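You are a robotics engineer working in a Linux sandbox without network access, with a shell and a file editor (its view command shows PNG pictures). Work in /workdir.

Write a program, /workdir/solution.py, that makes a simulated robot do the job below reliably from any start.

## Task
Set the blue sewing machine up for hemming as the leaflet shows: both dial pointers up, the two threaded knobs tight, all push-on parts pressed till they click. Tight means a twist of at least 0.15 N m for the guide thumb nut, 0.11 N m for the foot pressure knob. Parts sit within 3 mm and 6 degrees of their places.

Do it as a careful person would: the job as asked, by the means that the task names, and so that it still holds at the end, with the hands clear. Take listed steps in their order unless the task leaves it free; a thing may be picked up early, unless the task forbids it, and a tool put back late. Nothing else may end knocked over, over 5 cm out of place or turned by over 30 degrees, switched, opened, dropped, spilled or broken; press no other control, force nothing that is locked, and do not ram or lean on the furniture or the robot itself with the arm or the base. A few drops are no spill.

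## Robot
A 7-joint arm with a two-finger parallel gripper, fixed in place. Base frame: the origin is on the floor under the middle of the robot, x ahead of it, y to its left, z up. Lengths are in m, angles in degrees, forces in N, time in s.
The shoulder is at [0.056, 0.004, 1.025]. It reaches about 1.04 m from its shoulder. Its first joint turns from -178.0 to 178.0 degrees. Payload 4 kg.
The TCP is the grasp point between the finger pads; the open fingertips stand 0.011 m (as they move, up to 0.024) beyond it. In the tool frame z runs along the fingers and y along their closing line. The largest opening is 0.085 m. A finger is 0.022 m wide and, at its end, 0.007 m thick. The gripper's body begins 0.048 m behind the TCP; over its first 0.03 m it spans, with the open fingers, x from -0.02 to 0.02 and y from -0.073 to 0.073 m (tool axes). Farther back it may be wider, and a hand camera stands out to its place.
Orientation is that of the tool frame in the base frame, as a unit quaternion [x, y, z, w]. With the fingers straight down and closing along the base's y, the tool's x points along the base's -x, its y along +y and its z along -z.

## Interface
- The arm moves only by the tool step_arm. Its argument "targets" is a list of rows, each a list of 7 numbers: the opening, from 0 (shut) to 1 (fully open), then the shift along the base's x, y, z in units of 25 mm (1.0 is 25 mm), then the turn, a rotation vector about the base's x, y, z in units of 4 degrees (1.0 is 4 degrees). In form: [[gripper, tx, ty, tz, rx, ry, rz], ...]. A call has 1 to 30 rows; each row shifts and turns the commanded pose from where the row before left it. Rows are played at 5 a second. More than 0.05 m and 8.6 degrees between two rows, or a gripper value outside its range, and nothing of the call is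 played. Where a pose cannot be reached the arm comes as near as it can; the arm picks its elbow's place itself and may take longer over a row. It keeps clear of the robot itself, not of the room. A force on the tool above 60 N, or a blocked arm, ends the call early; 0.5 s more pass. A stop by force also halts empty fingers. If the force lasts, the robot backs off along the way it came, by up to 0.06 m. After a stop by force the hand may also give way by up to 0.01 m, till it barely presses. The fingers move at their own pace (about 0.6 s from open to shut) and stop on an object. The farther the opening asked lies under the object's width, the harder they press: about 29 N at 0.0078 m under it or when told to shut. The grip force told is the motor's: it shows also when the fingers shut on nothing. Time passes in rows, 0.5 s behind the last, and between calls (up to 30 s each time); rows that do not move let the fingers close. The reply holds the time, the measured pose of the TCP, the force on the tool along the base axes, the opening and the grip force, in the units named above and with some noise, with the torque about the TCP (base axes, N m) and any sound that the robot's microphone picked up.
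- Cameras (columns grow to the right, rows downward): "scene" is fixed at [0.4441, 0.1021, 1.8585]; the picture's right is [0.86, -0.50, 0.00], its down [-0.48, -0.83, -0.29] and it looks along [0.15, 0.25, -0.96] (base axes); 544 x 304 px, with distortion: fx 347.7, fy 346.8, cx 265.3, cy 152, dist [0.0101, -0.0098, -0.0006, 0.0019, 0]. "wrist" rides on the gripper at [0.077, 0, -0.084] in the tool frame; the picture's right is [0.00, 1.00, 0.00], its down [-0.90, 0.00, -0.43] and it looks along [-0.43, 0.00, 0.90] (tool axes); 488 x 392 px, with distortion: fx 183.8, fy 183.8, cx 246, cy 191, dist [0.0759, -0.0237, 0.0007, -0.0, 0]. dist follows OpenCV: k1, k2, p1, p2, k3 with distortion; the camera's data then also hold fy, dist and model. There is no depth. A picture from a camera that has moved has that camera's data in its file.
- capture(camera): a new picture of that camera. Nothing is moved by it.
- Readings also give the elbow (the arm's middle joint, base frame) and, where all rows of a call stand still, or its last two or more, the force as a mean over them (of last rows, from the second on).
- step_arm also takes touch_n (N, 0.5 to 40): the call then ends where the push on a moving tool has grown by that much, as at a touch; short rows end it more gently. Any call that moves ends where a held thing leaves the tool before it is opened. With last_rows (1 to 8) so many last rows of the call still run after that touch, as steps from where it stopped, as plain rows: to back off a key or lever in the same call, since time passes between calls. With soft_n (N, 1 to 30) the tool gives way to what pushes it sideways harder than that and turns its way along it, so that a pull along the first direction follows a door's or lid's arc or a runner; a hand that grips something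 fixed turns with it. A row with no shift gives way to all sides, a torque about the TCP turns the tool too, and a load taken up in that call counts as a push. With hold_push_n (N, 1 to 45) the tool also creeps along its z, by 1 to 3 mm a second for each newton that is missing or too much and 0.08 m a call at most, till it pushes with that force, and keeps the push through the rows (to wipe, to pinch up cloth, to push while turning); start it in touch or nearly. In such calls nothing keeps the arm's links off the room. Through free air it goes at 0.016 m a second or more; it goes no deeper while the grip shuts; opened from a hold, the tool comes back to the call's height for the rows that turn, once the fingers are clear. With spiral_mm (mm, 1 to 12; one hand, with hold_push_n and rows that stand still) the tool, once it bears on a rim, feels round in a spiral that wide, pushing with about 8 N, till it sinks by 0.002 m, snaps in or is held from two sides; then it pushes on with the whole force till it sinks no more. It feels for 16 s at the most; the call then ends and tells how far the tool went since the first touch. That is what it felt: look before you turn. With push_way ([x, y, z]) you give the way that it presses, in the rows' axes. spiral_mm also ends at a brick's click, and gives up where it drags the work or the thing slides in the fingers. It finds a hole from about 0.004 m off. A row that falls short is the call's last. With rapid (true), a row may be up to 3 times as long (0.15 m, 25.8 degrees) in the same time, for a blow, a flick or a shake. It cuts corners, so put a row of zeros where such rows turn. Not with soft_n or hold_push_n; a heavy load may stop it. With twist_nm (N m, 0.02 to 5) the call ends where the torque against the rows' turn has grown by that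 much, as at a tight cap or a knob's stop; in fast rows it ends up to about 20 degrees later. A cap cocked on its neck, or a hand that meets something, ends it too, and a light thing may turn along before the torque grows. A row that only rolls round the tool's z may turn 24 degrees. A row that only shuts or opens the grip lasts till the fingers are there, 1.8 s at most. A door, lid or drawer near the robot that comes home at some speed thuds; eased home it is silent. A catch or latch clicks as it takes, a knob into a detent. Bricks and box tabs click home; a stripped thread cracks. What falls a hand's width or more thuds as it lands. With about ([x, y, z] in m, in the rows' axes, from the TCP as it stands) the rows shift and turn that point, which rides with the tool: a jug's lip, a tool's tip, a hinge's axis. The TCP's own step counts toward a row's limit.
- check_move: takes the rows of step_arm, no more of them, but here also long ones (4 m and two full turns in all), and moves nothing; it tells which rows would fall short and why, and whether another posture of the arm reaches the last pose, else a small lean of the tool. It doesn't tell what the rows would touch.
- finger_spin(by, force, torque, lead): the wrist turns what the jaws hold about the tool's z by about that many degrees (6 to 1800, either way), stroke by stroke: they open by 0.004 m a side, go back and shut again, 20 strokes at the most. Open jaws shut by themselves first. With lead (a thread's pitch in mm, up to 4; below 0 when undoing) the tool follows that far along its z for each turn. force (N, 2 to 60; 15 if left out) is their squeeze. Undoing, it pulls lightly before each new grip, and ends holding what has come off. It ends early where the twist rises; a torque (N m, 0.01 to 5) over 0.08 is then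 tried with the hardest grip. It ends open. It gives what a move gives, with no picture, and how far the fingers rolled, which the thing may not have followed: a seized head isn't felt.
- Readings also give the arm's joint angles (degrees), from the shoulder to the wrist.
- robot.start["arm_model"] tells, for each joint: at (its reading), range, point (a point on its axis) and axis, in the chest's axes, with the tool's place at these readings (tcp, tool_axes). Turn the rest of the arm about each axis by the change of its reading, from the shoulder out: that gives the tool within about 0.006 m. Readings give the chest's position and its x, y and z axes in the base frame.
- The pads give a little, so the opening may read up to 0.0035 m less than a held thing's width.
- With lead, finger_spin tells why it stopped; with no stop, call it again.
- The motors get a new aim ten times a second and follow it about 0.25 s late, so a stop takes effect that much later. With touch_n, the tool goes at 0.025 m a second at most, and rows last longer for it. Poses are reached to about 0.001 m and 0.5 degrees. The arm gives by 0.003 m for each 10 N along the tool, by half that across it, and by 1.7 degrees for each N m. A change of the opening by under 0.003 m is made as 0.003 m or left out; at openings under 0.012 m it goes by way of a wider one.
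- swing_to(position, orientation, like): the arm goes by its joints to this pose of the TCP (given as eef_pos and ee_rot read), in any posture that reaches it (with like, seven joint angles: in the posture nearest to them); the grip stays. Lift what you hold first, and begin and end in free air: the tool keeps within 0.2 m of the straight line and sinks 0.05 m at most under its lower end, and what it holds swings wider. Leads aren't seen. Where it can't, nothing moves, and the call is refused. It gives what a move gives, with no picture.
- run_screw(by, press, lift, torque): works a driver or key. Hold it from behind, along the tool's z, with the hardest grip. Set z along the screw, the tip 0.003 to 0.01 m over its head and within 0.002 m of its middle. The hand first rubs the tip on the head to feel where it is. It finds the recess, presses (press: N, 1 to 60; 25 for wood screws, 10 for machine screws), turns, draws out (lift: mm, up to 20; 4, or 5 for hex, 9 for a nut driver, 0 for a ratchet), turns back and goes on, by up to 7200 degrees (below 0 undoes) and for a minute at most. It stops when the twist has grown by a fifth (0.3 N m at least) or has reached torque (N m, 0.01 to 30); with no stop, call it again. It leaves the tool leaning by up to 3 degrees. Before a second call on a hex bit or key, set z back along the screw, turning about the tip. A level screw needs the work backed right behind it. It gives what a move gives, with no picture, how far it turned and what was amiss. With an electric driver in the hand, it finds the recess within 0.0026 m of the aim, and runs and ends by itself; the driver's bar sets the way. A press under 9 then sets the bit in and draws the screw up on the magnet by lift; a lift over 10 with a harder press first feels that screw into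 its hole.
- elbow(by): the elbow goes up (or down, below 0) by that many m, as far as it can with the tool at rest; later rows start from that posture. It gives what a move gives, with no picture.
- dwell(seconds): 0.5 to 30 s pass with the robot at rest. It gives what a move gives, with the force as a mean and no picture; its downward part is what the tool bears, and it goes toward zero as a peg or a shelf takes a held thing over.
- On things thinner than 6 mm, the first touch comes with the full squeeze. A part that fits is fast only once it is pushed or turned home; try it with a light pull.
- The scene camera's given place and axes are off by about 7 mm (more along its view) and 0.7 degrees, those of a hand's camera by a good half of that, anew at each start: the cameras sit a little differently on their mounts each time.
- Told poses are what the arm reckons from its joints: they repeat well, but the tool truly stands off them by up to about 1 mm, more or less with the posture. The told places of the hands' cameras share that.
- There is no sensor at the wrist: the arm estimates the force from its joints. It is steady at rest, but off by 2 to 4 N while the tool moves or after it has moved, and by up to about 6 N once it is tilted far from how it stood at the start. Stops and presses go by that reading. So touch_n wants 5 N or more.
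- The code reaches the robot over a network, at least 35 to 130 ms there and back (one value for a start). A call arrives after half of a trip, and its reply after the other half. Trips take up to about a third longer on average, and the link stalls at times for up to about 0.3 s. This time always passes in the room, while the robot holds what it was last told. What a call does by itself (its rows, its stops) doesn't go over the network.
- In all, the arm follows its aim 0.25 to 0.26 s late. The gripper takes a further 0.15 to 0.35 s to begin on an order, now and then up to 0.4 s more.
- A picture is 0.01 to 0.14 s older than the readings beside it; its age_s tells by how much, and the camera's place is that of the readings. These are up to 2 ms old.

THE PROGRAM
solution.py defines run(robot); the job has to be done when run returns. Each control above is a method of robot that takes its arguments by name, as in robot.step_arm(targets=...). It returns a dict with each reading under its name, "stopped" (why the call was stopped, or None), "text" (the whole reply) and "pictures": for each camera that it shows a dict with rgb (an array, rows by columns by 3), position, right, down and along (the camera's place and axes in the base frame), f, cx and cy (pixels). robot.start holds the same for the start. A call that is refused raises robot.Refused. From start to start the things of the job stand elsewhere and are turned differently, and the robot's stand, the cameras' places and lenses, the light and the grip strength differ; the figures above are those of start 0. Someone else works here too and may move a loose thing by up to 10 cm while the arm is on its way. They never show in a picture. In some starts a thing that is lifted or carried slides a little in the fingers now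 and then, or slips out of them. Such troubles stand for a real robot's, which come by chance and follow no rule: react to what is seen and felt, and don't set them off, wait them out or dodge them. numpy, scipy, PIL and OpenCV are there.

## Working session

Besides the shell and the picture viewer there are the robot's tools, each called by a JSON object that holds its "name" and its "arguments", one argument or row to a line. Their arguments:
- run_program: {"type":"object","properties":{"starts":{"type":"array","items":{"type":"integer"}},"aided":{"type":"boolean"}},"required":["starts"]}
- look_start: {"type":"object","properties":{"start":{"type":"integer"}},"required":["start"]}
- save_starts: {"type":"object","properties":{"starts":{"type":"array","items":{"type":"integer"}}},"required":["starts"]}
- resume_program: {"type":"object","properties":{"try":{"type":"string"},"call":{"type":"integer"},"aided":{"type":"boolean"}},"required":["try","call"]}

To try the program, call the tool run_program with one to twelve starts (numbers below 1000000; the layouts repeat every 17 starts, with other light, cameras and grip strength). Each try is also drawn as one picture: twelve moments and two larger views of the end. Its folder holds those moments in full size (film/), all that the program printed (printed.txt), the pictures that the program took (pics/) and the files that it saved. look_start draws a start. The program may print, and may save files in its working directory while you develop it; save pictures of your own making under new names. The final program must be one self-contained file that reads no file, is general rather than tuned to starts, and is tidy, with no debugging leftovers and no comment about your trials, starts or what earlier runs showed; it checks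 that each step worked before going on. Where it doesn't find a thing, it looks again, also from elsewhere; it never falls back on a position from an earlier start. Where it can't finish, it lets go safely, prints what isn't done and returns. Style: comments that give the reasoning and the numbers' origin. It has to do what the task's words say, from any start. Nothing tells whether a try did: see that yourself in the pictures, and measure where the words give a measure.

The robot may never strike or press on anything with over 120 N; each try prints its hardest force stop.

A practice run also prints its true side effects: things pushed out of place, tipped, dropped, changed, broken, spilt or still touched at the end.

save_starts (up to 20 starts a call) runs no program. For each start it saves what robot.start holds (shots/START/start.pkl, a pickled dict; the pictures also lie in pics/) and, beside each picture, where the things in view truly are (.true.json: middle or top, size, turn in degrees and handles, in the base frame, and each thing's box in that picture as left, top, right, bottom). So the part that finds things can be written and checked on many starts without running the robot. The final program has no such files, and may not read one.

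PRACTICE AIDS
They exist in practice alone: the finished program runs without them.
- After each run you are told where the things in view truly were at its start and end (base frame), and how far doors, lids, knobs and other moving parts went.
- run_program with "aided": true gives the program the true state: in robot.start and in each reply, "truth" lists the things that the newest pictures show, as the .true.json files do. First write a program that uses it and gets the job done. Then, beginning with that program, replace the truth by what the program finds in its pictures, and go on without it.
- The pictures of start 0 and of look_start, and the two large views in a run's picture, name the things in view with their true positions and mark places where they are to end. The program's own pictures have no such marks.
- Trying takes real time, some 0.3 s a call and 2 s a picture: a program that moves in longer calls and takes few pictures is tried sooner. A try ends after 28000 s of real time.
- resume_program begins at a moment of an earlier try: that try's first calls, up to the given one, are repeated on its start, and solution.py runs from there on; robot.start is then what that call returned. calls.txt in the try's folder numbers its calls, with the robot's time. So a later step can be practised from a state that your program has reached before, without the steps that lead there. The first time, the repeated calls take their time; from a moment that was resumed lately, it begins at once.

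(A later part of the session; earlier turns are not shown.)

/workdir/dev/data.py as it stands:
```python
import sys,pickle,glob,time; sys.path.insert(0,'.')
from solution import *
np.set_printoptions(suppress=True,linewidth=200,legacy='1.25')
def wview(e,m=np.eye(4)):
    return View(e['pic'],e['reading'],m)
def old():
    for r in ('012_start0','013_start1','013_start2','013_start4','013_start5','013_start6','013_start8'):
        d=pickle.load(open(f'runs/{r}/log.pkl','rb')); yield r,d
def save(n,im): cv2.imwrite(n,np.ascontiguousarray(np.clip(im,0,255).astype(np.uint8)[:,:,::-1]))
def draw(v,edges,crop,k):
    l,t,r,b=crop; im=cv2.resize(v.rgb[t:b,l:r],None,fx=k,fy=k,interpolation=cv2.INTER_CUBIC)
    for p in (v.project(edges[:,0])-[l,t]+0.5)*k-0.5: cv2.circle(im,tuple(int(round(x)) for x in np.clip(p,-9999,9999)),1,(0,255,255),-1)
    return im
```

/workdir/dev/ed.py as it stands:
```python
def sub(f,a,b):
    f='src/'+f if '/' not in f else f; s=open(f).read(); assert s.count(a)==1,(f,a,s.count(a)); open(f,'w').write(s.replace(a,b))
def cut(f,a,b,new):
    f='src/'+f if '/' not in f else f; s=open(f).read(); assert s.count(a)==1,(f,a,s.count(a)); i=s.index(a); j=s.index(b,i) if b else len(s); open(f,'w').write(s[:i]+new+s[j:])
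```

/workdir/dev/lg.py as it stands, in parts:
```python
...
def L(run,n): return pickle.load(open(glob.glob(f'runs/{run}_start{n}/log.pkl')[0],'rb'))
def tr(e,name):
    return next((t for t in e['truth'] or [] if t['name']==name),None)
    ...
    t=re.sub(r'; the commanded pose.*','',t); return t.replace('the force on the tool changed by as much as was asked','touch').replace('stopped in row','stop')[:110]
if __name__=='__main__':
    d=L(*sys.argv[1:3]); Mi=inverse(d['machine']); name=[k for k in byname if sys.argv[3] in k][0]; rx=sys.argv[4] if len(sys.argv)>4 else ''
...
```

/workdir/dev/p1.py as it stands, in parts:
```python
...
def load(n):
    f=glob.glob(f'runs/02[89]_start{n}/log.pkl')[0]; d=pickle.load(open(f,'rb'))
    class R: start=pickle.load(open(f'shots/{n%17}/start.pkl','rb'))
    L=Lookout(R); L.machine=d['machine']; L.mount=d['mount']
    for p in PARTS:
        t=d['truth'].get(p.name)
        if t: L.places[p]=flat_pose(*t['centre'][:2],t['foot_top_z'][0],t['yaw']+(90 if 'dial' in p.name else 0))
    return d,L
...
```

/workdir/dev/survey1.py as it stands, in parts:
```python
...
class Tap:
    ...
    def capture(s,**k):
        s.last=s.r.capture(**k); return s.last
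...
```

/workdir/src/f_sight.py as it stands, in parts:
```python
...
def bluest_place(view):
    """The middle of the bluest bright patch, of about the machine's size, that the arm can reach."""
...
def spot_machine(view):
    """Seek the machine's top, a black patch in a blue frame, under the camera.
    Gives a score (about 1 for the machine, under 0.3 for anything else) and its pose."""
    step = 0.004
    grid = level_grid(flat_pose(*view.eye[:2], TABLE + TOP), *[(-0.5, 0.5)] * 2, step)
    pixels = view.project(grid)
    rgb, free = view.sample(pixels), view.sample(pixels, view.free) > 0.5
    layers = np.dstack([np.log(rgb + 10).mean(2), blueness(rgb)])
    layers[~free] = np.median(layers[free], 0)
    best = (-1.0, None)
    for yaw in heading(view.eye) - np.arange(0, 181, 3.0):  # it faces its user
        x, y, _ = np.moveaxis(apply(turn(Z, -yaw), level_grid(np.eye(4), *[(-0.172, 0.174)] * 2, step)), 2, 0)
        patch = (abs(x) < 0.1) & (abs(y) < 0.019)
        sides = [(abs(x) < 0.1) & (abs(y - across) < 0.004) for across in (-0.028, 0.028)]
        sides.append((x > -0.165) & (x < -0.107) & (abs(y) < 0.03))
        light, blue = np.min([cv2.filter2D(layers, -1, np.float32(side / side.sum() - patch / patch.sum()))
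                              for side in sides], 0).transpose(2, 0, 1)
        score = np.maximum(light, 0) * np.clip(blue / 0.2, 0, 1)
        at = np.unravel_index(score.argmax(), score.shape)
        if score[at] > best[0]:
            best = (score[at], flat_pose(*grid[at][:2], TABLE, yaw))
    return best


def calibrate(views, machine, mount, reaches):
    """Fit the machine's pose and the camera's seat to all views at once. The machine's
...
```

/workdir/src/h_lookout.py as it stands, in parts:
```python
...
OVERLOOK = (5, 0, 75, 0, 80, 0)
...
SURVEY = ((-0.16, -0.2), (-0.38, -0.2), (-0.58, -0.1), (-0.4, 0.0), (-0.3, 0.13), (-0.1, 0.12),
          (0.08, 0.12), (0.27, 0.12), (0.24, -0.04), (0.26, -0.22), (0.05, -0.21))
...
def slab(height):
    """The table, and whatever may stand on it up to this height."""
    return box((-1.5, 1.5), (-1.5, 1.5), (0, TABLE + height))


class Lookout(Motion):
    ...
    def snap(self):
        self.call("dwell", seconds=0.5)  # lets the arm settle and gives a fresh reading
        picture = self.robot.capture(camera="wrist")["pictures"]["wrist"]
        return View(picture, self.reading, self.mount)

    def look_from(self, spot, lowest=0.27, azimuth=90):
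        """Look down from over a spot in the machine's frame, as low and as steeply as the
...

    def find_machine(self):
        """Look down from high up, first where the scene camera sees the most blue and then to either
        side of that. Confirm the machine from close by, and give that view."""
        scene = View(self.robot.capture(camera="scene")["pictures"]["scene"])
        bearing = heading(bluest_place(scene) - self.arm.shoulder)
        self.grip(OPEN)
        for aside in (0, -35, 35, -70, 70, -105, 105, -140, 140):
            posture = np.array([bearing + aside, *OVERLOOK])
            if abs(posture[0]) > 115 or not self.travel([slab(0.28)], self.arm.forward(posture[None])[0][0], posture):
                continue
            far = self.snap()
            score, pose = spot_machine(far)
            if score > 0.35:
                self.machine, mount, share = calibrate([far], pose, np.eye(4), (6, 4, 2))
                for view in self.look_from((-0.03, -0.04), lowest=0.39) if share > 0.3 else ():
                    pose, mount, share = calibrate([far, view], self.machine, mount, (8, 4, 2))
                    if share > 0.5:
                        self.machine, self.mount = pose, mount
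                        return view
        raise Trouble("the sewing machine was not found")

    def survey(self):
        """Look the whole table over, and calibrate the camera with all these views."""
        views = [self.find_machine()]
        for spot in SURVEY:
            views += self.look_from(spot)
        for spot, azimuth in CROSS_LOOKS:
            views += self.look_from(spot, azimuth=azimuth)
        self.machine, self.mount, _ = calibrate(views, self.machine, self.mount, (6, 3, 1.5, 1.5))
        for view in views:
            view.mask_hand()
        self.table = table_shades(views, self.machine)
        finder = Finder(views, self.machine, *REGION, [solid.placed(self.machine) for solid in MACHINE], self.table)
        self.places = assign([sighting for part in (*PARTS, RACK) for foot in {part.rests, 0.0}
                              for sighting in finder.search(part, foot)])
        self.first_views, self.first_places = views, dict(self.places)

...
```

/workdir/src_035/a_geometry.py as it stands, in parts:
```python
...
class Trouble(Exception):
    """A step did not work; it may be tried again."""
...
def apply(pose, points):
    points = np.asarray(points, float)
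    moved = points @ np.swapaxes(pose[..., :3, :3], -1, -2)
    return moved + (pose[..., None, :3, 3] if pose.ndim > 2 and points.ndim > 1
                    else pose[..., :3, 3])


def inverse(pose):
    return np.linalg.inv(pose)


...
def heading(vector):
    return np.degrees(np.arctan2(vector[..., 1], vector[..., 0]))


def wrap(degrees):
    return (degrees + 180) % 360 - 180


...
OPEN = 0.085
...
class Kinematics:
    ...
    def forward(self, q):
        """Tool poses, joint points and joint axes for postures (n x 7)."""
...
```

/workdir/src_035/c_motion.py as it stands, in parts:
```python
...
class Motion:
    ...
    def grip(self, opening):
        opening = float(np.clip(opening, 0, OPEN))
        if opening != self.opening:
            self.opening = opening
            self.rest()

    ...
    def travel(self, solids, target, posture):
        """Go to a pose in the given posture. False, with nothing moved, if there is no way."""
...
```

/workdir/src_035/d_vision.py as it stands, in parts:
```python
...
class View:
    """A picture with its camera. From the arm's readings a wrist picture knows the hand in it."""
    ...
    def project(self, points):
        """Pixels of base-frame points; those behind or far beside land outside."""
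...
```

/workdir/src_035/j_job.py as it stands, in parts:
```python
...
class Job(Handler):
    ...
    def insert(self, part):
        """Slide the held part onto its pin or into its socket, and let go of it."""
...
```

{"name": "run_program", "arguments": {
  "starts": [46,48,53,201,232,214]
}}

```text
start 46: the program ran to its end; ended at 42 s after 31 calls; force stops 0; side effects: none; picture: runs/039_start46/film.png
truly, at the start (base frame, m): bobbin case middle [0.512, 0.524, 0.747], turned -163.0 degrees; wound bobbin middle [0.386, 0.307, 0.746], turned 92.0 degrees; hem guide middle [0.349, 0.405, 0.748], turned 92.0 degrees; top cover middle [0.348, 0.115, 0.746], turned -99.0 degrees; spool felt middle [0.574, 0.354, 0.754], turned -91.0 degrees; hemming thread spool middle [0.639, 0.176, 0.768], turned 81.0 degrees; bare steel bobbin middle [0.434, -0.144, 0.746], turned -4.0 degrees; bobbin cover middle [0.576, 0.42, 0.758], turned -91.0 degrees; guide thumb nut middle [0.468, 0.342, 0.745], turned 85.0 degrees; stitch dial middle [0.717, -0.101, 0.749], turned 57.0 degrees; length dial middle [0.346, -0.157, 0.749], turned 55.0 degrees; small handwheel middle [0.53, -0.081, 0.751], turned -56.0 degrees; foot pressure knob middle [0.338, 0.263, 0.749], turned -175.0 degrees; thread guide post middle [0.641, 0.424, 0.766], turned -91.0 degrees; tension wheel middle [0.408, -0.071, 0.747], turned 113.0 degrees; spool pin middle [0.639, 0.354, 0.791], turned -91.0 degrees
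truly, at the end (base frame, m): bobbin case middle [0.512, 0.524, 0.747], turned -163.0 degrees; wound bobbin middle [0.386, 0.307, 0.746], turned 92.0 degrees; hem guide middle [0.349, 0.405, 0.748], turned 92.0 degrees; top cover middle [0.348, 0.115, 0.746], turned -99.0 degrees; spool felt middle [0.574, 0.354, 0.754], turned -91.0 degrees; hemming thread spool middle [0.639, 0.176, 0.768], turned 81.0 degrees; bobbin cover middle [0.576, 0.42, 0.758], turned -91.0 degrees; guide thumb nut middle [0.468, 0.342, 0.745], turned 85.0 degrees; stitch dial middle [0.717, -0.101, 0.749], turned 57.0 degrees; small handwheel middle [0.53, -0.081, 0.751], turned -56.0 degrees; foot pressure knob middle [0.338, 0.263, 0.749], turned -175.0 degrees; thread guide post middle [0.641, 0.424, 0.766], turned -91.0 degrees; spool pin middle [0.639, 0.354, 0.791], turned -91.0 degrees; spool cap middle [0.721, -0.013, 0.747], turned 168.0 degrees
20.6 [0.5347 0.1088] -89.91

start 48: the program ran to its end; ended at 41 s after 34 calls; force stops 0; side effects: none; picture: runs/039_start48/film.png
truly, at the start (base frame, m): bobbin case middle [0.321, -0.377, 0.747], turned -8.0 degrees; wound bobbin middle [0.31, -0.306, 0.746], turned 146.0 degrees; hem guide middle [0.26, -0.179, 0.748], turned -2.0 degrees; top cover middle [0.249, -0.342, 0.746], turned -88.0 degrees; spool felt middle [0.336, -0.072, 0.754], turned -92.0 degrees; hemming thread spool middle [0.585, -0.551, 0.768], turned 54.0 degrees; bare steel bobbin middle [0.288, -0.617, 0.746], turned -103.0 degrees; bobbin cover middle [0.338, -0.006, 0.758], turned -92.0 degrees; guide thumb nut middle [0.338, -0.179, 0.745], turned -174.0 degrees; stitch dial middle [0.643, -0.328, 0.749], turned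 85.0 degrees; length dial middle [0.37, -0.488, 0.749], turned 112.0 degrees; small handwheel middle [0.282, -0.546, 0.751], turned -86.0 degrees; foot pressure knob middle [0.576, -0.439, 0.749], turned -135.0 degrees; thread guide post middle [0.403, -0.003, 0.766], turned -92.0 degrees; tension wheel middle [0.5, -0.5, 0.747], turned -165.0 degrees; spool pin middle [0.401, -0.073, 0.791], turned -92.0 degrees
truly, at the end (base frame, m): bobbin case middle [0.321, -0.377, 0.747], turned -8.0 degrees; wound bobbin middle [0.31, -0.306, 0.746], turned 146.0 degrees; hem guide middle [0.26, -0.179, 0.748], turned -2.0 degrees; top cover middle [0.249, -0.342, 0.746], turned -88.0 degrees; spool felt middle [0.336, -0.072, 0.754], turned -92.0 degrees; hemming thread spool middle [0.585, -0.551, 0.768], turned 54.0 degrees; bare steel bobbin middle [0.288, -0.617, 0.746], turned -103.0 degrees; bobbin cover middle [0.338, -0.006, 0.758], turned -92.0 degrees; guide thumb nut middle [0.338, -0.179, 0.745], turned -174.0 degrees; stitch dial middle [0.643, -0.328, 0.749], turned 85.0 degrees; length dial middle [0.37, -0.488, 0.749], turned 112.0 degrees; small handwheel middle [0.282, -0.546, 0.751], turned -86.0 degrees; foot pressure knob middle [0.576, -0.439, 0.749], turned -135.0 degrees; thread guide post middle [0.403, -0.003, 0.766], turned -92.0 degrees; tension wheel middle [0.5, -0.5, 0.747], turned -165.0 degrees; spool pin middle [0.401, -0.073, 0.791], turned -92.0 degrees
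19.9 [ 0.4856 -0.3417] -89.89

start 53: the program ran to its end; ended at 36 s after 32 calls; force stops 0; side effects: none; picture: runs/039_start53/film.png
truly, at the start (base frame, m): bobbin case middle [0.676, -0.115, 0.747], turned 28.0 degrees; wound bobbin middle [0.265, -0.351, 0.746], turned 118.0 degrees; hem guide middle [0.536, -0.086, 0.748], turned -107.0 degrees; top cover middle [0.202, -0.288, 0.746], turned -133.0 degrees; hemming thread spool middle [0.288, -0.68, 0.768], turned -70.0 degrees; bare steel bobbin middle [0.191, -0.53, 0.746], turned -46.0 degrees; bobbin cover middle [0.619, -0.245, 0.758], turned -113.0 degrees; guide thumb nut middle [0.31, -0.15, 0.745], turned 120.0 degrees; stitch dial middle [0.279, -0.585, 0.749], turned -37.0 degrees; length dial middle [0.105, -0.58, 0.749], turned 4.0 degrees; small handwheel middle [0.483, -0.543, 0.751], turned -65.0 degrees; foot pressure knob middle [0.122, -0.492, 0.749], turned 117.0 degrees; thread guide post middle [0.681, -0.266, 0.766], turned -113.0 degrees; tension wheel middle [0.31, -0.296, 0.747], turned -70.0 degrees; spool pin middle [0.653, -0.331, 0.791], turned -113.0 degrees
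truly, at the end (base frame, m): bobbin case middle [0.676, -0.115, 0.747], turned 28.0 degrees; wound bobbin middle [0.265, -0.351, 0.746], turned 118.0 degrees; hem guide middle [0.536, -0.086, 0.748], turned -107.0 degrees; top cover middle [0.202, -0.288, 0.746], turned -133.0 degrees; spool felt middle [0.593, -0.306, 0.754], turned -113.0 degrees; hemming thread spool middle [0.288, -0.68, 0.768], turned -70.0 degrees; bare steel bobbin middle [0.191, -0.53, 0.746], turned -46.0 degrees; bobbin cover middle [0.619, -0.245, 0.758], turned -113.0 degrees; guide thumb nut middle [0.31, -0.15, 0.745], turned 120.0 degrees; stitch dial middle [0.279, -0.585, 0.749], turned -37.0 degrees; length dial middle [0.105, -0.58, 0.749], turned 4.0 degrees; small handwheel middle [0.483, -0.543, 0.751], turned -65.0 degrees; foot pressure knob middle [0.122, -0.492, 0.749], turned 117.0 degrees; thread guide post middle [0.681, -0.266, 0.766], turned -113.0 degrees; tension wheel middle [0.31, -0.296, 0.747], turned -70.0 degrees; spool pin middle [0.653, -0.331, 0.791], turned -113.0 degrees
17.1 [ 0.3841 -0.4433] -135.0

start 201: the program ran to its end; ended at 72 s after 49 calls; force stops 0; side effects: none; picture: runs/039_start201/film.png
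truly, at the start (base frame, m): bobbin case middle [0.321, -0.377, 0.747], turned -8.0 degrees; wound bobbin middle [0.31, -0.306, 0.746], turned 146.0 degrees; hem guide middle [0.26, -0.179, 0.748], turned -2.0 degrees; top cover middle [0.249, -0.342, 0.746], turned -88.0 degrees; spool felt middle [0.336, -0.072, 0.754], turned -92.0 degrees; hemming thread spool middle [0.585, -0.551, 0.768], turned 54.0 degrees; bare steel bobbin middle [0.288, -0.617, 0.746], turned -103.0 degrees; bobbin cover middle [0.338, -0.006, 0.758], turned -92.0 degrees; guide thumb nut middle [0.338, -0.179, 0.745], turned -174.0 degrees; stitch dial middle [0.642, -0.328, 0.749], turned 85.0 degrees; length dial middle [0.37, -0.489, 0.749], turned 112.0 degrees; small handwheel middle [0.282, -0.547, 0.751], turned -86.0 degrees; foot pressure knob middle [0.576, -0.439, 0.749], turned -135.0 degrees; thread guide post middle [0.403, -0.003, 0.766], turned -92.0 degrees; tension wheel middle [0.5, -0.5, 0.747], turned -165.0 degrees; spool pin middle [0.401, -0.073, 0.791], turned -92.0 degrees
truly, at the end (base frame, m): bobbin case middle [0.321, -0.377, 0.747], turned -8.0 degrees; wound bobbin middle [0.31, -0.306, 0.746], turned 146.0 degrees; hem guide middle [0.26, -0.179, 0.748], turned -2.0 degrees; top cover middle [0.249, -0.342, 0.746], turned -88.0 degrees; spool felt middle [0.336, -0.072, 0.754], turned -92.0 degrees; hemming thread spool middle [0.585, -0.551, 0.768], turned 54.0 degrees; bare steel bobbin middle [0.288, -0.617, 0.746], turned -103.0 degrees; bobbin cover middle [0.338, -0.006, 0.758], turned -92.0 degrees; guide thumb nut middle [0.338, -0.179, 0.745], turned -174.0 degrees; stitch dial middle [0.642, -0.328, 0.749], turned 85.0 degrees; length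 dial middle [0.37, -0.489, 0.749], turned 112.0 degrees; small handwheel middle [0.282, -0.547, 0.751], turned -86.0 degrees; foot pressure knob middle [0.576, -0.439, 0.749], turned -135.0 degrees; thread guide post middle [0.403, -0.003, 0.766], turned -92.0 degrees; tension wheel middle [0.5, -0.5, 0.747], turned -165.0 degrees; spool pin middle [0.401, -0.073, 0.791], turned -92.0 degrees
51.4 [ 0.485  -0.3418] -89.91

start 232: the program ran to its end; ended at 54 s after 42 calls; force stops 0; side effects: none; picture: runs/039_start232/film.png
truly, at the start (base frame, m): bobbin case middle [0.502, 0.185, 0.747], turned 24.0 degrees; wound bobbin middle [0.542, 0.479, 0.746], turned -17.0 degrees; hem guide middle [0.239, 0.44, 0.748], turned 74.0 degrees; top cover middle [0.448, 0.119, 0.746], turned -41.0 degrees; spool felt middle [0.419, 0.448, 0.754], turned -46.0 degrees; bare steel bobbin middle [0.803, 0.08, 0.746], turned -129.0 degrees; bobbin cover middle [0.373, 0.496, 0.758], turned -46.0 degrees; guide thumb nut middle [0.152, 0.362, 0.745], turned -32.0 degrees; stitch dial middle [0.698, -0.006, 0.749], turned -147.0 degrees; length dial middle [0.647, -0.067, 0.749], turned -76.0 degrees; small handwheel middle [0.676, 0.102, 0.751], turned -47.0 degrees; foot pressure knob middle [0.568, 0.104, 0.749], turned 47.0 degrees; thread guide post middle [0.416, 0.544, 0.766], turned -46.0 degrees; tension wheel middle [0.56, 0.008, 0.747], turned 48.0 degrees; spool pin middle [0.465, 0.494, 0.791], turned -46.0 degrees; spool cap middle [0.839, 0.287, 0.747], turned 117.0 degrees
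truly, at the end (base frame, m): bobbin case middle [0.502, 0.185, 0.747], turned 24.0 degrees; wound bobbin middle [0.542, 0.479, 0.746], turned -17.0 degrees; hem guide middle [0.239, 0.44, 0.748], turned 74.0 degrees; top cover middle [0.448, 0.119, 0.746], turned -41.0 degrees; spool felt middle [0.419, 0.448, 0.754], turned -46.0 degrees; hemming thread spool middle [0.708, 0.406, 0.768], turned 116.0 degrees; bare steel bobbin middle [0.803, 0.08, 0.746], turned -129.0 degrees; bobbin cover middle [0.373, 0.496, 0.758], turned -46.0 degrees; guide thumb nut middle [0.152, 0.362, 0.745], turned -32.0 degrees; stitch dial middle [0.698, -0.006, 0.749], turned -147.0 degrees; length dial middle [0.647, -0.067, 0.749], turned -76.0 degrees; small handwheel middle [0.676, 0.102, 0.751], turned -47.0 degrees; foot pressure knob middle [0.568, 0.104, 0.749], turned 47.0 degrees; thread guide post middle [0.416, 0.544, 0.766], turned -46.0 degrees; tension wheel middle [0.56, 0.008, 0.747], turned 48.0 degrees; spool pin middle [0.465, 0.494, 0.791], turned -46.0 degrees
35.4 [0.6201 0.2784] -45.06

start 214: the program ran to its end; ended at 39 s after 34 calls; force stops 0; side effects: none; picture: runs/039_start214/film.png
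truly, at the start (base frame, m): bobbin case middle [0.088, 0.564, 0.747], turned 23.0 degrees; wound bobbin middle [0.23, 0.834, 0.746], turned -99.0 degrees; hem guide middle [0.058, 0.742, 0.748], turned -74.0 degrees; top cover middle [0.264, 0.419, 0.746], turned -27.0 degrees; spool felt middle [0.199, 0.603, 0.754], turned -28.0 degrees; hemming thread spool middle [0.508, 0.606, 0.768], turned 4.0 degrees; bare steel bobbin middle [0.593, 0.442, 0.746], turned 121.0 degrees; bobbin cover middle [0.141, 0.634, 0.758], turned -28.0 degrees; guide thumb nut middle [0.125, 0.515, 0.745], turned -48.0 degrees; stitch dial middle [0.527, 0.388, 0.751], turned 138.0 degrees; length dial middle [0.44, 0.209, 0.749], turned -92.0 degrees; small handwheel middle [0.629, 0.378, 0.751], turned -67.0 degrees; foot pressure knob middle [0.424, 0.321, 0.749], turned -126.0 degrees; thread guide post middle [0.167, 0.694, 0.766], turned -28.0 degrees; tension wheel middle [0.601, 0.543, 0.747], turned -64.0 degrees; spool pin middle [0.229, 0.661, 0.791], turned -28.0 degrees
truly, at the end (base frame, m): bobbin case middle [0.088, 0.564, 0.747], turned 23.0 degrees; wound bobbin middle [0.23, 0.834, 0.746], turned -99.0 degrees; hem guide middle [0.058, 0.742, 0.748], turned -74.0 degrees; top cover middle [0.264, 0.419, 0.746], turned -27.0 degrees; spool felt middle [0.199, 0.603, 0.754], turned -28.0 degrees; hemming thread spool middle [0.508, 0.606, 0.768], turned 4.0 degrees; bare steel bobbin middle [0.593, 0.442, 0.746], turned 121.0 degrees; bobbin cover middle [0.141, 0.634, 0.758], turned -28.0 degrees; guide thumb nut middle [0.125, 0.515, 0.745], turned -48.0 degrees; stitch dial middle [0.527, 0.388, 0.751], turned 138.0 degrees; length dial middle [0.44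, 0.209, 0.749], turned -92.0 degrees; small handwheel middle [0.629, 0.378, 0.751], turned -67.0 degrees; foot pressure knob middle [0.424, 0.321, 0.749], turned -126.0 degrees; thread guide post middle [0.167, 0.694, 0.766], turned -28.0 degrees; tension wheel middle [0.601, 0.543, 0.747], turned -64.0 degrees; spool pin middle [0.229, 0.661, 0.791], turned -28.0 degrees
18.5 [0.4426 0.5253] -44.78
```

```bash
cd /workdir; cat > dev/m15.py <<'E'
from lg import *
T=[]
for n in (46,48,53,201,232,214):
    d=L('039',n); M=d['machine']; print(n,end=' ')
    for k,e in enumerate(d['log']):
        v=View(e['pic'],e['reading']); a=wrap(v.posture[0]-heading(M[:3,3]-[.056,0,0]))
        if abs(v.posture[3]-75)>3: continue
        sc,P=spot_machine(v); Q,m,sh=calibrate([v],P,np.eye(4),(6,4,2)); E=inverse(M)@Q
        print(f'a{a:.0f} s{sc:.2f} sh{sh:.2f}',(E[:2,3]*1e3).round(),round(heading(E[:3,0]),1),end=' | ')
    print(); T.append(cv2.resize(d['log'][-6]['pic']['rgb'],None,fx=.8,fy=.8))
save('v/a.png',np.vstack([np.hstack(T[k:k+3]) for k in range(0,len(T),3)]))
E
export OMP_NUM_THREADS=1 OPENBLAS_NUM_THREADS=1; python3 dev/m15.py
```

```text
46 a16 s0.87 sh0.77 [1. 2.] 0.2 | a-26 s0.94 sh0.69 [-1.  2.] -0.1 | a-18 s0.92 sh0.77 [-1.  1.] -0.0 | a15 s0.87 sh0.75 [1. 1.] 0.2 | a29 s0.96 sh0.68 [1. 3.] 0.2 | 
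48 a-7 s0.79 sh0.69 [-0.  1.] -0.1 | a-30 s0.81 sh0.80 [1. 2.] -0.0 | a-22 s0.74 sh0.68 [0. 2.] -0.2 | a12 s0.76 sh0.81 [-0.  2.] -0.0 | a27 s0.88 sh0.75 [-0.  1.] -0.1 | 
53 a-8 s0.85 sh0.69 [-1.  1.] -0.3 | a-25 s0.75 sh0.74 [-1.  2.] -0.2 | a-17 s0.78 sh0.75 [-1.  2.] -0.2 | a18 s0.99 sh0.74 [-0.  1.] 0.0 | a26 s1.07 sh0.72 [-0.  1.] -0.1 | 
201 a91 s0.12 sh0.07 [-1059.  -442.] 118.9 | a63 s0.34 sh0.60 [-870. -347.] 91.3 | a76 s0.31 sh0.22 [-1088.  -777.] 90.2 | a23 s0.94 sh0.72 [-0.  0.] -0.1 | a-27 s0.80 sh0.76 [-0.  1.] -0.0 | a-18 s0.81 sh0.75 [-1.  1.] -0.2 | a17 s0.90 sh0.69 [-0.  0.] -0.1 | a25 s0.96 sh0.77 [-1. -1.] -0.2 | 
232 a19 s0.16 sh0.07 [-688. -768.] 92.2 | a35 s0.99 sh0.66 [-0. -0.] 0.1 | a-29 s0.72 sh0.58 [-0.  2.] -0.4 | a-21 s0.77 sh0.64 [-0.  2.] -0.4 | a15 s1.05 sh0.70 [-1. -0.] 0.0 | a30 s1.12 sh0.67 [-1. -0.] 0.0 | 
214 a8 s0.87 sh0.72 [-1.  2.] -0.1 | a-27 s0.71 sh0.76 [-2.  2.] -0.3 | a-20 s0.71 sh0.74 [-2.  1.] -0.2 | a14 s0.93 sh0.66 [-0.  2.] 0.1 | a2 s1.01 sh0.70 [-0.  2.] 0.1 | 
```

View /workdir/v/a.png

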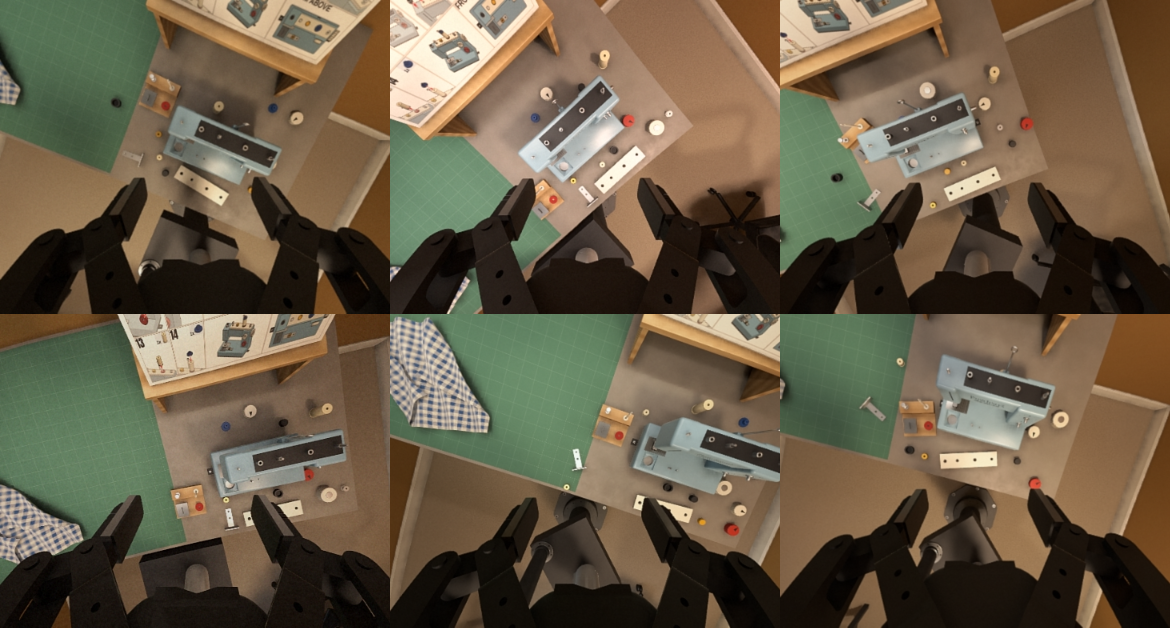

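```bash
cd /workdir; cat > /tmp/e.py <<'E'
import sys; sys.path.insert(0,'dev')
from ed import *
cut('src/h_lookout.py','    def find_machine(self):','        for spot in SURVEY:','''    def find_machine(self):
        """Look down from high up: first where the scene camera sees the most blue, then to either side."""
        scene = View(self.robot.capture(camera="scene")["pictures"]["scene"])
        bearing = heading(bluest_place(scene) - self.arm.shoulder)
        self.grip(OPEN)
        for aside in (0, -35, 35, -70, 70, -105, 105, -140, 140):
            posture = np.array([bearing + aside, *OVERLOOK])
            if abs(posture[0]) < 115 and self.travel([slab(0.28)], self.arm.forward(posture[None])[0][0], posture):
                view = self.snap()
                score, pose = spot_machine(view)
                pose, mount, share = calibrate([view], pose, np.eye(4), (6, 4, 2))
                if score > 0.45 and share > 0.4:
                    self.machine, self.mount = pose, mount
                    return
        raise Trouble("the sewing machine was not found")

    def survey(self):
        """Look the whole table over, and calibrate the camera with all these views."""
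        self.find_machine()
        views = self.look_from((-0.03, -0.04), lowest=0.39)
''')
sub('src/f_sight.py','Gives a score (about 1 for the machine, under 0.3 for anything else)','Gives a score (0.7 or more for the machine, under 0.4 for anything else)')
E
python3 /tmp/e.py; dev/build.sh; python3 dev/no.py 035 49 | cut -c1-150 | head -50; cat dev/cl.py
```

```text
49 g38 | case 0.1 | bob 0.0 
   323 DROP bobbin cover [-315.  -39.   68.] 0 
   327 TROUBLE bobbin cover it slipped out of the fingers 
   357 SIGHT bobbin cover 4 [-309.  -37.   12.] t0 s0.79 
   395 TROUBLE bobbin cover it slipped out of the fingers 
   425 SIGHT bobbin cover 4 [-309.  -36.   12.] t0 s0.80 
   509 DROP hem guide [-178. -153.   96.] 7 
   512 TROUBLE hem guide it slipped out of the fingers 
   553 SIGHT hem guide 4 [-183. -141.    0.] t0 s0.77 | guide 0.0 | dial 0.7 | dial -0.6 
   979 DROP small handwheel [164. -12. 142.] 78 
   982 TROUBLE small handwheel it slipped out of the fingers 
   1013 SIGHT small handwheel 4 [188. -44.   0.] t0 s0.80 | cover -0.1 
   1178 DROP foot pressure knob [  40. -190.   91.] 0 
   1180 TROUBLE foot pressure knob it slipped out of the fingers 
   1223 SIGHT foot pressure knob 4 [  45. -196.    0.] t0 s0.68 
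   1254 TROUBLE foot pressure knob the fingers did not get hold of it 
   1297 SIGHT foot pressure knob 4 [  -4. -153.    0.] t0 s0.67 
   1389 DROP thread guide post [-323.   26.   63.] 0 
   1392 TROUBLE thread guide post it slipped out of the fingers 
   1427 SIGHT thread guide post 4 [-405.   89.    8.] t90 s0.43 
   1525 DROP tension wheel [ 109. -132.  214.] 7 
   1528 TROUBLE tension wheel it slipped out of the fingers 
   1571 SIGHT tension wheel 4 [-71. -74.  55.] t0 s0.33 
   1697 SIGHT tension wheel 15 [-70. -81.  55.] t0 s0.56 
   1751 TROUBLE tension wheel the hand met something on its way 
   1811 SIGHT tension wheel 4 [-70. -81.  55.] t0 s0.49 
   1852 TROUBLE tension wheel it slipped out of the fingers 
   1911 SIGHT tension wheel 4 [-69. -81.  55.] t0 s0.51 
   1960 TROUBLE tension wheel the hand met something on its way 
   2022 SIGHT tension wheel 4 [-70. -81.  55.] t0 s0.53 
   2066 TROUBLE tension wheel it slipped out of the fingers 
   2129 SIGHT tension wheel 4 [-70. -81.  55.] t0 s0.50 
   2164 TROUBLE tension wheel there is no free way for the arm
# cl.py run start t... : model clearance of each hand solid at the calls nearest these times
from lg import *
d=L(*sys.argv[1:3]); M=d['machine']; Mi=inverse(M); K=Kinematics(d['start'])
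def near(T,gap,q,e):
    S=[(f'M{i}',s.placed(M)) for i,s in enumerate(MACHINE)]+[(f'F{i}',s.placed(M)) for i,s in enumerate(FITTINGS)]+[(f'U{i}',s.placed(M)) for i,s in enumerate(FURNITURE)]+[(k[-8:],s) for k,P in e['places'].items() for s in byname[k].at(P)]
    r=[]
    for j,h in enumerate(fingers(gap)+hand_body(gap)):
        P=apply(T,h.points(.004))
        for k,s in S:
            D=s.distance(P); r.append((round(D.min()*1e3,1),j,k,(h.points(.004)[D.argmin()]*1e3).round(),(apply(Mi,P[D.argmin()])*1e3).round()))
    for x in sorted(r,key=lambda x:x[0])[:4]: print('   ',*x)
    print('    links',(K.link_clearance([s for k,s in S],q[None])*1e3).round(), 'axes',(T[:3,:3].T@M[:3,:3]).round(2).tolist())
for t in map(float,sys.argv[3:]):
    c=min(d['calls'],key=lambda c:abs(c['t']-t)); e=[e for e in d['log'] if e['reading']['time_s']<=c['t']][-1]
    print(t,c['c'],c['q'].round(),c['pos'] and (apply(Mi,c['pos'])*1e3).round()); near(c['tool'],c['gap'],c['q'],e)
```

```bash
cd /workdir; cat > dev/no2.py <<'E'
# no2.py run start part : notes about one part with truth at each sight, repeats folded
from lg import *
d=L(*sys.argv[1:3]); Mi=inverse(d['machine']); name=[k for k in byname if sys.argv[3] in k][0]
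S={round(s['t']):s for s in d['sights'] if s['part']==name}
for l in d['lines']:
    if name in l:
        t=int(l.split()[0]); x=''
        if 'SIGHT' in l and t in S:
            T=S[t]['truth']; x=f" y{heading((Mi@S[t]['P'])[:3,0]):.0f} true "+(f"{(apply(Mi,T['centre'])*1e3).round()} y{wrap(T['yaw']-heading(d['machine'][:3,0])):.0f} t{T['tilt']}" if T else '-')+f" pics{S[t]['views'][0]}"
        print(l.replace(name+' ','').replace('TROUBLE ','')[:70]+x)
E
for a in "49 tension" "50 pin" "52 bobbin.cover" "54 bobbin.cover"; do echo "== $a"; set -- $a; python3 dev/no2.py 035 $1 "${2/./ }" | head -22; done
```

```text
== 49 tension
1525 DROP [ 109. -132.  214.] 7
1528 it slipped out of the fingers
1571 SIGHT 4 [-71. -74.  55.] t0 s0.33 y-0 true [ 107. -536. -588.] y-174 t90 pics77
1697 SIGHT 15 [-70. -81.  55.] t0 s0.56 y-0 true [ 107. -536. -588.] y-174 t90 pics77
1751 the hand met something on its way
1811 SIGHT 4 [-70. -81.  55.] t0 s0.49 y-0 true [ 107. -536. -588.] y-174 t90 pics93
1852 it slipped out of the fingers
1911 SIGHT 4 [-69. -81.  55.] t0 s0.51 y-0 true [ 107. -536. -588.] y-174 t90 pics98
1960 the hand met something on its way
2022 SIGHT 4 [-70. -81.  55.] t0 s0.53 y-0 true [ 107. -536. -588.] y-174 t90 pics103
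2066 it slipped out of the fingers
2129 SIGHT 4 [-70. -81.  55.] t0 s0.50 y-0 true [ 107. -536. -588.] y-174 t90 pics108
2164 there is no free way for the arm
== 50 pin
2757 the hand fell short of its pose
== 52 bobbin.cover
338 DROP [-366.  -58.   96.] 7
340 it slipped out of the fingers
374 SIGHT 4 [-369.  -46.    0.] t0 s0.66 y71 true [-370.  -44.   13.] y-108 t16 pics20
436 the hand cannot get at it
474 SIGHT 4 [-369.  -44.   12.] t180 s0.52 y-108 true [-370.  -44.   13.] y-108 t16 pics25
474 the hand cannot get at it
520 SIGHT 4 [-369.  -43.   12.] t159 s0.49 y70 true [-370.  -44.   13.] y-108 t16 pics29
520 the hand cannot get at it
561 SIGHT 4 [-369.  -44.   12.] t180 s0.53 y72 true [-370.  -44.   13.] y-108 t16 pics33
561 the hand cannot get at it
603 SIGHT 4 [-370.  -44.   12.] t0 s0.37 y72 true [-370.  -44.   13.] y-108 t16 pics37
719 SIGHT 15 [-369.  -45.    0.] t0 s0.57 y71 true [-370.  -44.   13.] y-108 t16 pics37
777 SIGHT 3 [-142.  -79.   51.] t0 s0.48 y-0 true [-370.  -44.   13.] y-108 t16 pics52
804 the fingertips do not feel it in its place
862 SIGHT 4 [-350.  -53.   24.] t159 s0.32 y167 true [-370.  -44.   13.] y-108 t16 pics55
1009 SIGHT 15 [-369.  -46.    0.] t0 s0.58 y70 true [-370.  -44.   13.] y-108 t16 pics55
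1067 SIGHT 3 [-142.  -79.   51.] t0 s0.49 y-1 true [-370.  -44.   13.] y-108 t16 pics70
1086 the fingertips do not feel it in its place
1130 SIGHT 4 [-341.  -36.   12.] t0 s0.26 y-11 true [-370.  -44.   13.] y-108 t16 pics73
1282 SIGHT 15 [-369.  -46.    0.] t0 s0.59 y71 true [-370.  -44.   13.] y-108 t16 pics73
1340 SIGHT 3 [-142.  -79.   51.] t0 s0.50 y0 true [-370.  -44.   13.] y-108 t16 pics88
1361 the fingertips do not feel it in its place
== 54 bobbin.cover
315 it slipped out of the fingers
344 SIGHT 4 [-314.  -86.   12.] t180 s0.50 y21 true [-315.  -88.   19.] y20 t0 pics20
842 the hand cannot get at it
1194 it slipped out of the fingers
1623 the hand cannot get at it
2044 the hand cannot get at it
2469 the hand cannot get at it
2894 the hand cannot get at it
3324 the hand cannot get at it
```

```bash
cd /workdir; cat > dev/pv.py <<'E'
# pv.py run start x y z half idx... : crops round a machine-frame point
from lg import *
def crops(run,n,p,half,idx,size=260):
    d=L(run,n); P=apply(d['machine'],np.array(p)/1e3); T=[]
    for i in idx:
        e=d['log'][i]; v=View(e['pic'],e['reading'],d['mount']); c=v.project(P[None])[0]; r=half/1e3*v.focal[0]/np.linalg.norm(v.eye-P)
        k=size/2/r; im=cv2.warpAffine(e['pic']['rgb'],np.array([[k,0,size/2-k*c[0]],[0,k,size/2-k*c[1]]]),(size,size),flags=cv2.INTER_CUBIC)
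        cv2.putText(im,f'{n}:{i}',(3,14),0,.5,(255,255,0),1); T.append(im)
    return T
def sheet(T,cols=6):
    T=T+[T[0]*0]*(-len(T)%cols); save('v/a.png',np.vstack([np.hstack(T[k:k+cols]) for k in range(0,len(T),cols)]))
if __name__=='__main__':
    a=sys.argv; sheet(crops(a[1],a[2],list(map(float,a[3:6])),float(a[6]),list(map(int,a[7:]))))
E
python3 - <<'E'
import sys; sys.path.insert(0,'dev')
from pv import *
sheet(crops('035',54,(-315,-88,15),60,[19,20,21,22,23,24])+crops('035',52,(-370,-44,13),60,[20,21,22,24,52,53]))
E
python3 dev/lg.py 035 54 "bobbin cover" "" 280 1300 | cut -c1-170 | head -40
```

```text
293 travel st8  [-142.3  -78.8  306.5] F [-1 -3 -1] Tz0.04 g0.0 
296 travel sw0  [-194.   -65.7  253.7] F [ 0 -1  1] Tz0.33 g0.0 
298 travel sw0  [-240.7  -64.5  200.7] F [ 2 -1 -1] Tz0.15 g0.0 
300 travel sw0  [-281.   -70.1  149.7] F [ 0 -1  2] Tz0.19 g0.0 
303 travel sw0  [-315.9  -81.8   99.1] F [ 0 -3  1] Tz0.22 g0.0 
304 travel st1  [-315.8  -82.5   99.2] F [ 0 -2  0] Tz0.27 g0.0 
304 travel st1  [-315.9  -82.5   99.3] F [-1 -1  1] Tz0.31 g0.0 
306 pick st1  [-315.9  -82.5   99.5] F [ 0 -2  2] Tz0.34 g14.0 
   pic19 (array([-314. ,  -87.4,   19.2]), 20, 0)
309 pick st3 touch=16 [-316.   -83.9   56.9] F [ 1 -1  2] Tz0.18 g14.0 
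310 pick st1 touch=16 [-317.1  -84.    55.9] F [2 0 1] Tz-0.03 g14.0 
311 pick st3 touch=8 [-315.3  -84.    43.7] F [1 0 0] Tz0.09 g14.0 
312 pick st1  [-316.2  -84.    45. ] F [0 0 1] Tz0.16 g4.0 
314 pick st3  [-316.2  -84.    99.4] F [-1  0 -2] Tz0.02 g0.0 
315 pick st1  [-316.3  -83.8   99.4] F [-1  0 -2] Tz0.01 g10.0 
317 travel sw0  [-353.7  -58.9  124.5] F [ 0 -1  0] Tz0.05 g10.0 
319 travel sw0  [-401.   -50.2  169.7] F [1 0 1] Tz0.08 g10.0 
321 search st1  [-401.1  -50.   170. ] F [1 0 1] Tz0.09 g85.3 
   pic20 (array([-314.8,  -88.1,   19.2]), 20, 0)
325 travel sw0  [-381.2 -250.5  170.9] F [-1 -1  1] Tz0.09 g85.3 
   pic21 (array([-314.8,  -88.1,   19.2]), 20, 0)
329 travel sw0  [-317.3 -139.   179.5] F [ 0 -2  0] Tz0.10 g85.3 
331 travel sw0  [-219.1  -58.8  181.3] F [ 0 -1  0] Tz0.08 g85.3 
332 travel st1  [-219.5  -58.8  181.2] F [ 0 -1  0] Tz0.09 g85.3 
   pic22 (array([-314.8,  -88.1,   19.2]), 20, 0)
336 travel sw0  [-191.4 -120.3  188.7] F [ 1 -1  0] Tz0.06 g85.3 
339 travel sw0  [-172.2 -190.8  188.6] F [0 0 0] Tz0.11 g85.3 
341 travel sw0  [-161.3 -267.9  181.3] F [ 0  1 -1] Tz0.05 g85.3 
342 travel st1  [-161.4 -267.7  181.3] F [ 0  1 -1] Tz0.05 g85.3 
343 travel st1  [-161.3 -267.4  180.2] F [ 0  0 -1] Tz0.18 g85.3 
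   pic23 (array([-314.8,  -88.1,   19.2]), 20, 0)
375 pick st1  [-161.3 -267.4  180.3] F [-1  0 -1] Tz0.18 g42.0 
379 travel sw0  [-172.2 -221.8  186.8] F [ 2 -3 -1] Tz0.23 g42.0 
381 travel sw0  [-186.3 -177.8  191.4] F [ 1 -2  0] Tz0.22 g42.0 
383 travel sw0  [-204.4 -135.9  193.6] F [ 0 -3  1] Tz0.09 g42.0 
386 travel sw0  [-226.4  -98.8  193.5] F [ 3 -3  1] Tz0.16 g42.0 
388 travel sw0  [-252.2  -64.8  191.2] F [ 0 -2  0] Tz0.11 g42.0 
389 travel st4  [-253.1  -65.4   90.8] F [0 0 1] Tz0.32 g42.0 
390 travel st1  [-251.9  -64.8   90.9] F [0 0 1] Tz0.22 g42.0 
391 travel st1  [-251.8  -65.    91. ] F [ 0 -1  1] Tz0.07 g42.0 
```

View /workdir/v/a.png

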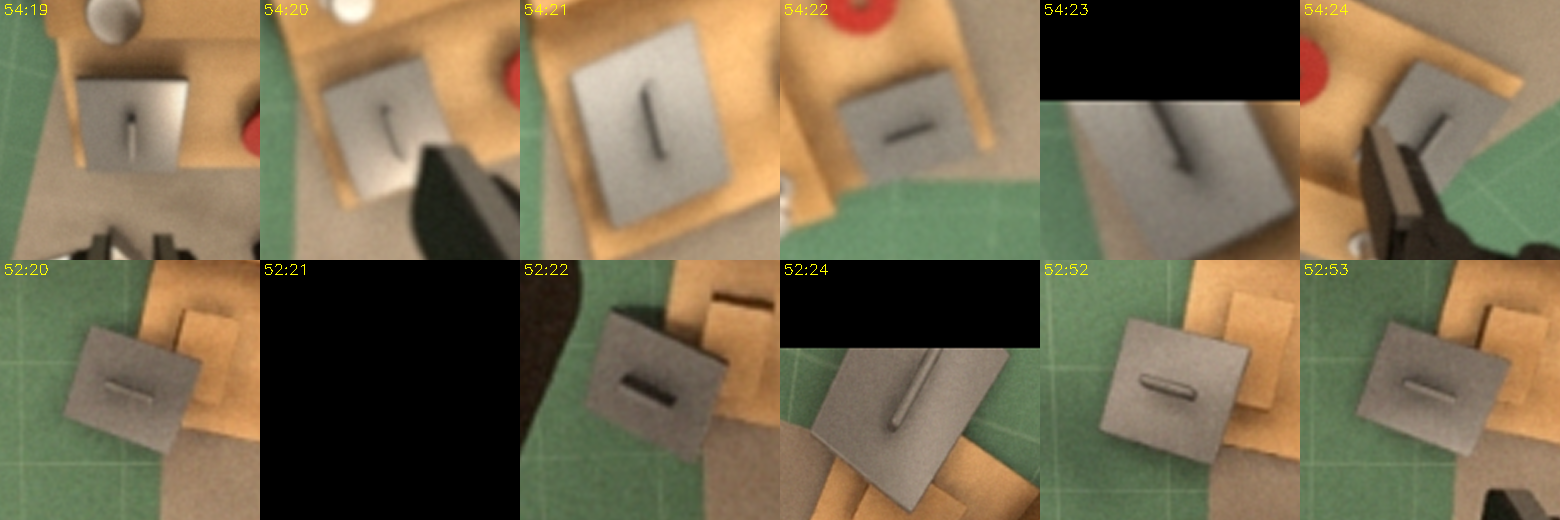

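```bash
cd /workdir; cat > dev/ns.py <<'E'
# ns.py runs... : natural slips and where the part came to lie
from lg import *
for run in sys.argv[1:]:
  for f in sorted(glob.glob(f'runs/{run}_start*/log.pkl')):
    n=f.split('start')[1][:-8]; d=pickle.load(open(f,'rb')); Mi=inverse(d['machine']); drop=-99; out=[]
    for l in d['lines']:
        t=float(l.split()[0])
        if 'DROP' in l: drop=t
        if 'slipped' in l and t-drop>8:
            name=[k for k in byname if k in l][0]
            cs=[c for c in d['calls'] if c['t']<=t+.5]; k=len(cs)-1
            while k and cs[k]['gap']>0.003 and 'left the' not in cs[k]['text'] and k>len(cs)-4: k-=1
            c=cs[k]; E=[e for e in d['log'] if e['reading']['time_s']>t and tr(e,name)][:1]; T=E and tr(E[0],name)
            out.append(f"  {t:.0f} {name} {c['stack'].split('/',1)[-1]} tcp{(apply(Mi,c['tool'][:3,3])*1e3).round()} -> "+(f"{(apply(Mi,T['centre'])*1e3).round()} t{T['tilt']}" if T else '?'))
    if out: print(run,n,f"g{np.median([c['ff'] for c in d['calls'] if c['ff']>15]):.0f}"); print('\n'.join(out))
E
python3 dev/ns.py 032 034 035 2>&1 | cut -c1-130
```

```text
032 18 g37
  206 wound bobbin insert/bring/travel tcp[-245. -154.  135.] -> [-252. -158.    6.] t0
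032 19 g36
  153 bobbin case pick tcp[-445.  -30.   89.] -> [-450. -115.    7.] t0
  411 guide thumb nut insert/bring/travel tcp[-102. -155.  125.] -> [-114. -162.    5.] t0
  922 small handwheel pick tcp[ -5. 139.  81.] -> [ -8. 138.  11.] t0
  980 small handwheel insert/bring/travel tcp[-11. 136. 268.] -> [ -8. 137.  11.] t0
  1222 foot pressure knob insert/bring/travel tcp[ 78. -51. 307.] -> [  86. -480. -685.] t180
032 20 g32
  1567 spool felt pick tcp[-256.  -62.   81.] -> [-257.  -74.   14.] t0
032 24 g32
  348 guide thumb nut pick tcp[-430.  -69.   85.] -> [-437.   23.    5.] t0
032 28 g38
  833 stitch dial pick tcp[ 254. -150.   84.] -> [ 178. -172.    9.] t0
  1430 spool pin insert/bring/travel tcp[-263.   39.  128.] -> [-324.   47.   24.] t95
032 29 g34
  299 hem guide pick tcp[-257. -179.   87.] -> [-337.  -98.    8.] t0
  876 top cover pick tcp[  21. -192.   78.] -> [  -5. -186.    6.] t0
032 31 g39
  760 stitch dial pick tcp[-16. 155.  84.] -> [ 34. 223.   9.] t0
  1374 tension wheel insert/bring/travel tcp[249. -11. 156.] -> [248.   3.   7.] t0
032 32 g39
  347 guide thumb nut pick tcp[ 194. -177.   85.] -> [ 265. -167.    5.] t0
  387 guide thumb nut pick tcp[ 270. -172.   85.] -> [ 258. -175.    5.] t0
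  1413 thread guide post insert/bring/travel tcp[-324.   27.  159.] -> [-367.  -11.    8.] t90
032 33 g35
  226 wound bobbin insert tcp[-136.  -83.   84.] -> [-143.  -78.   46.] t11
  1562 spool felt pick tcp[-259.  -28.   80.] -> [-252.  -32.   14.] t0
  1729 spool cap pick tcp[ 200. -175.   84.] -> ?
034 35 g36
  213 wound bobbin insert/travel tcp[-128. -195.  116.] -> [-149. -160.    7.] t0
  1706 hemming thread spool make_way/put_down/travel tcp[ 161. -164.  117.] -> [ 179. -105.   17.] t90
034 40 g28
  977 top cover pick tcp[ -58. -220.   78.] -> [ -30. -221.    6.] t0
  1579 spool pin insert/travel tcp[-273. -102.  132.] -> [-256. -145.    6.] t95
  1755 hemming thread spool insert/travel tcp[166. 156. 158.] -> [258. 102.  16.] t90
034 41 g32
  320 bobbin cover insert/travel tcp[-142. -111.  205.] -> [-138. -194.    6.] t180
  1796 spool cap insert/travel tcp[256. 177. 135.] -> ?
034 43 g30
  886 small handwheel pick tcp[192.   6.  82.] -> [191.   7.  12.] t0
  1606 spool pin insert/travel tcp[-44. -51. 339.] -> [ 180. -196.    7.] t95
035 47 g35
  190 bobbin case insert/travel tcp[-232. -227.  110.] -> [-235. -240.   16.] t90
  424 bobbin cover pick tcp[-303.  -58.  100.] -> [-305.  -64.   18.] t0
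  734 length dial pick tcp[207. -75.  29.] -> [206. -74.   9.] t0
  1289 top cover pick tcp[ -22. -235.   78.] -> [ -49. -237.    6.] t0
  2855 spool cap insert/travel tcp[177.  22. 249.] -> [170.  20.   7.] t0
  2935 spool cap insert/travel tcp[ 220. -109.  125.] -> [216. -90.   7.] t0
035 49 g38
  395 bobbin cover pick tcp[-310.  -33.   98.] -> [-310.  -36.   19.] t0
  1852 tension wheel insert/travel tcp[-68. -81. 153.] -> [ 107. -536. -588.] t90
  2066 tension wheel insert/travel tcp[ -80. -119.  113.] -> [ 107. -536. -588.] t90
035 50 g35
  680 guide thumb nut pick tcp[-239. -230.   84.] -> [-245. -214.    6.] t0
  1941 tension wheel insert/travel tcp[ 276. -125.  178.] -> [ 251. -126.    8.] t180
Traceback (most recent call last):
ValueError: not enough values to unpack (expected 2, got 0)

During handling of the above exception, another exception occurred:

Traceback (most recent call last):
  File "/workdir/dev/ns.py", line 5, in <module>
    n=f.split('start')[1][:-8]; d=pickle.load(open(f,'rb')); Mi=inverse(d['machine']); drop=-99; out=[]
                                                                ~~~~~~~^^^^^^^^^^^^^^
  File "/workdir/solution.py", line 65, in inverse
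    return np.linalg.inv(pose)
           ~~~~~~~~~~~~~^^^^^^
numpy.linalg.LinAlgError: 0-dimensional array given. Array must be at least two-dimensional
```

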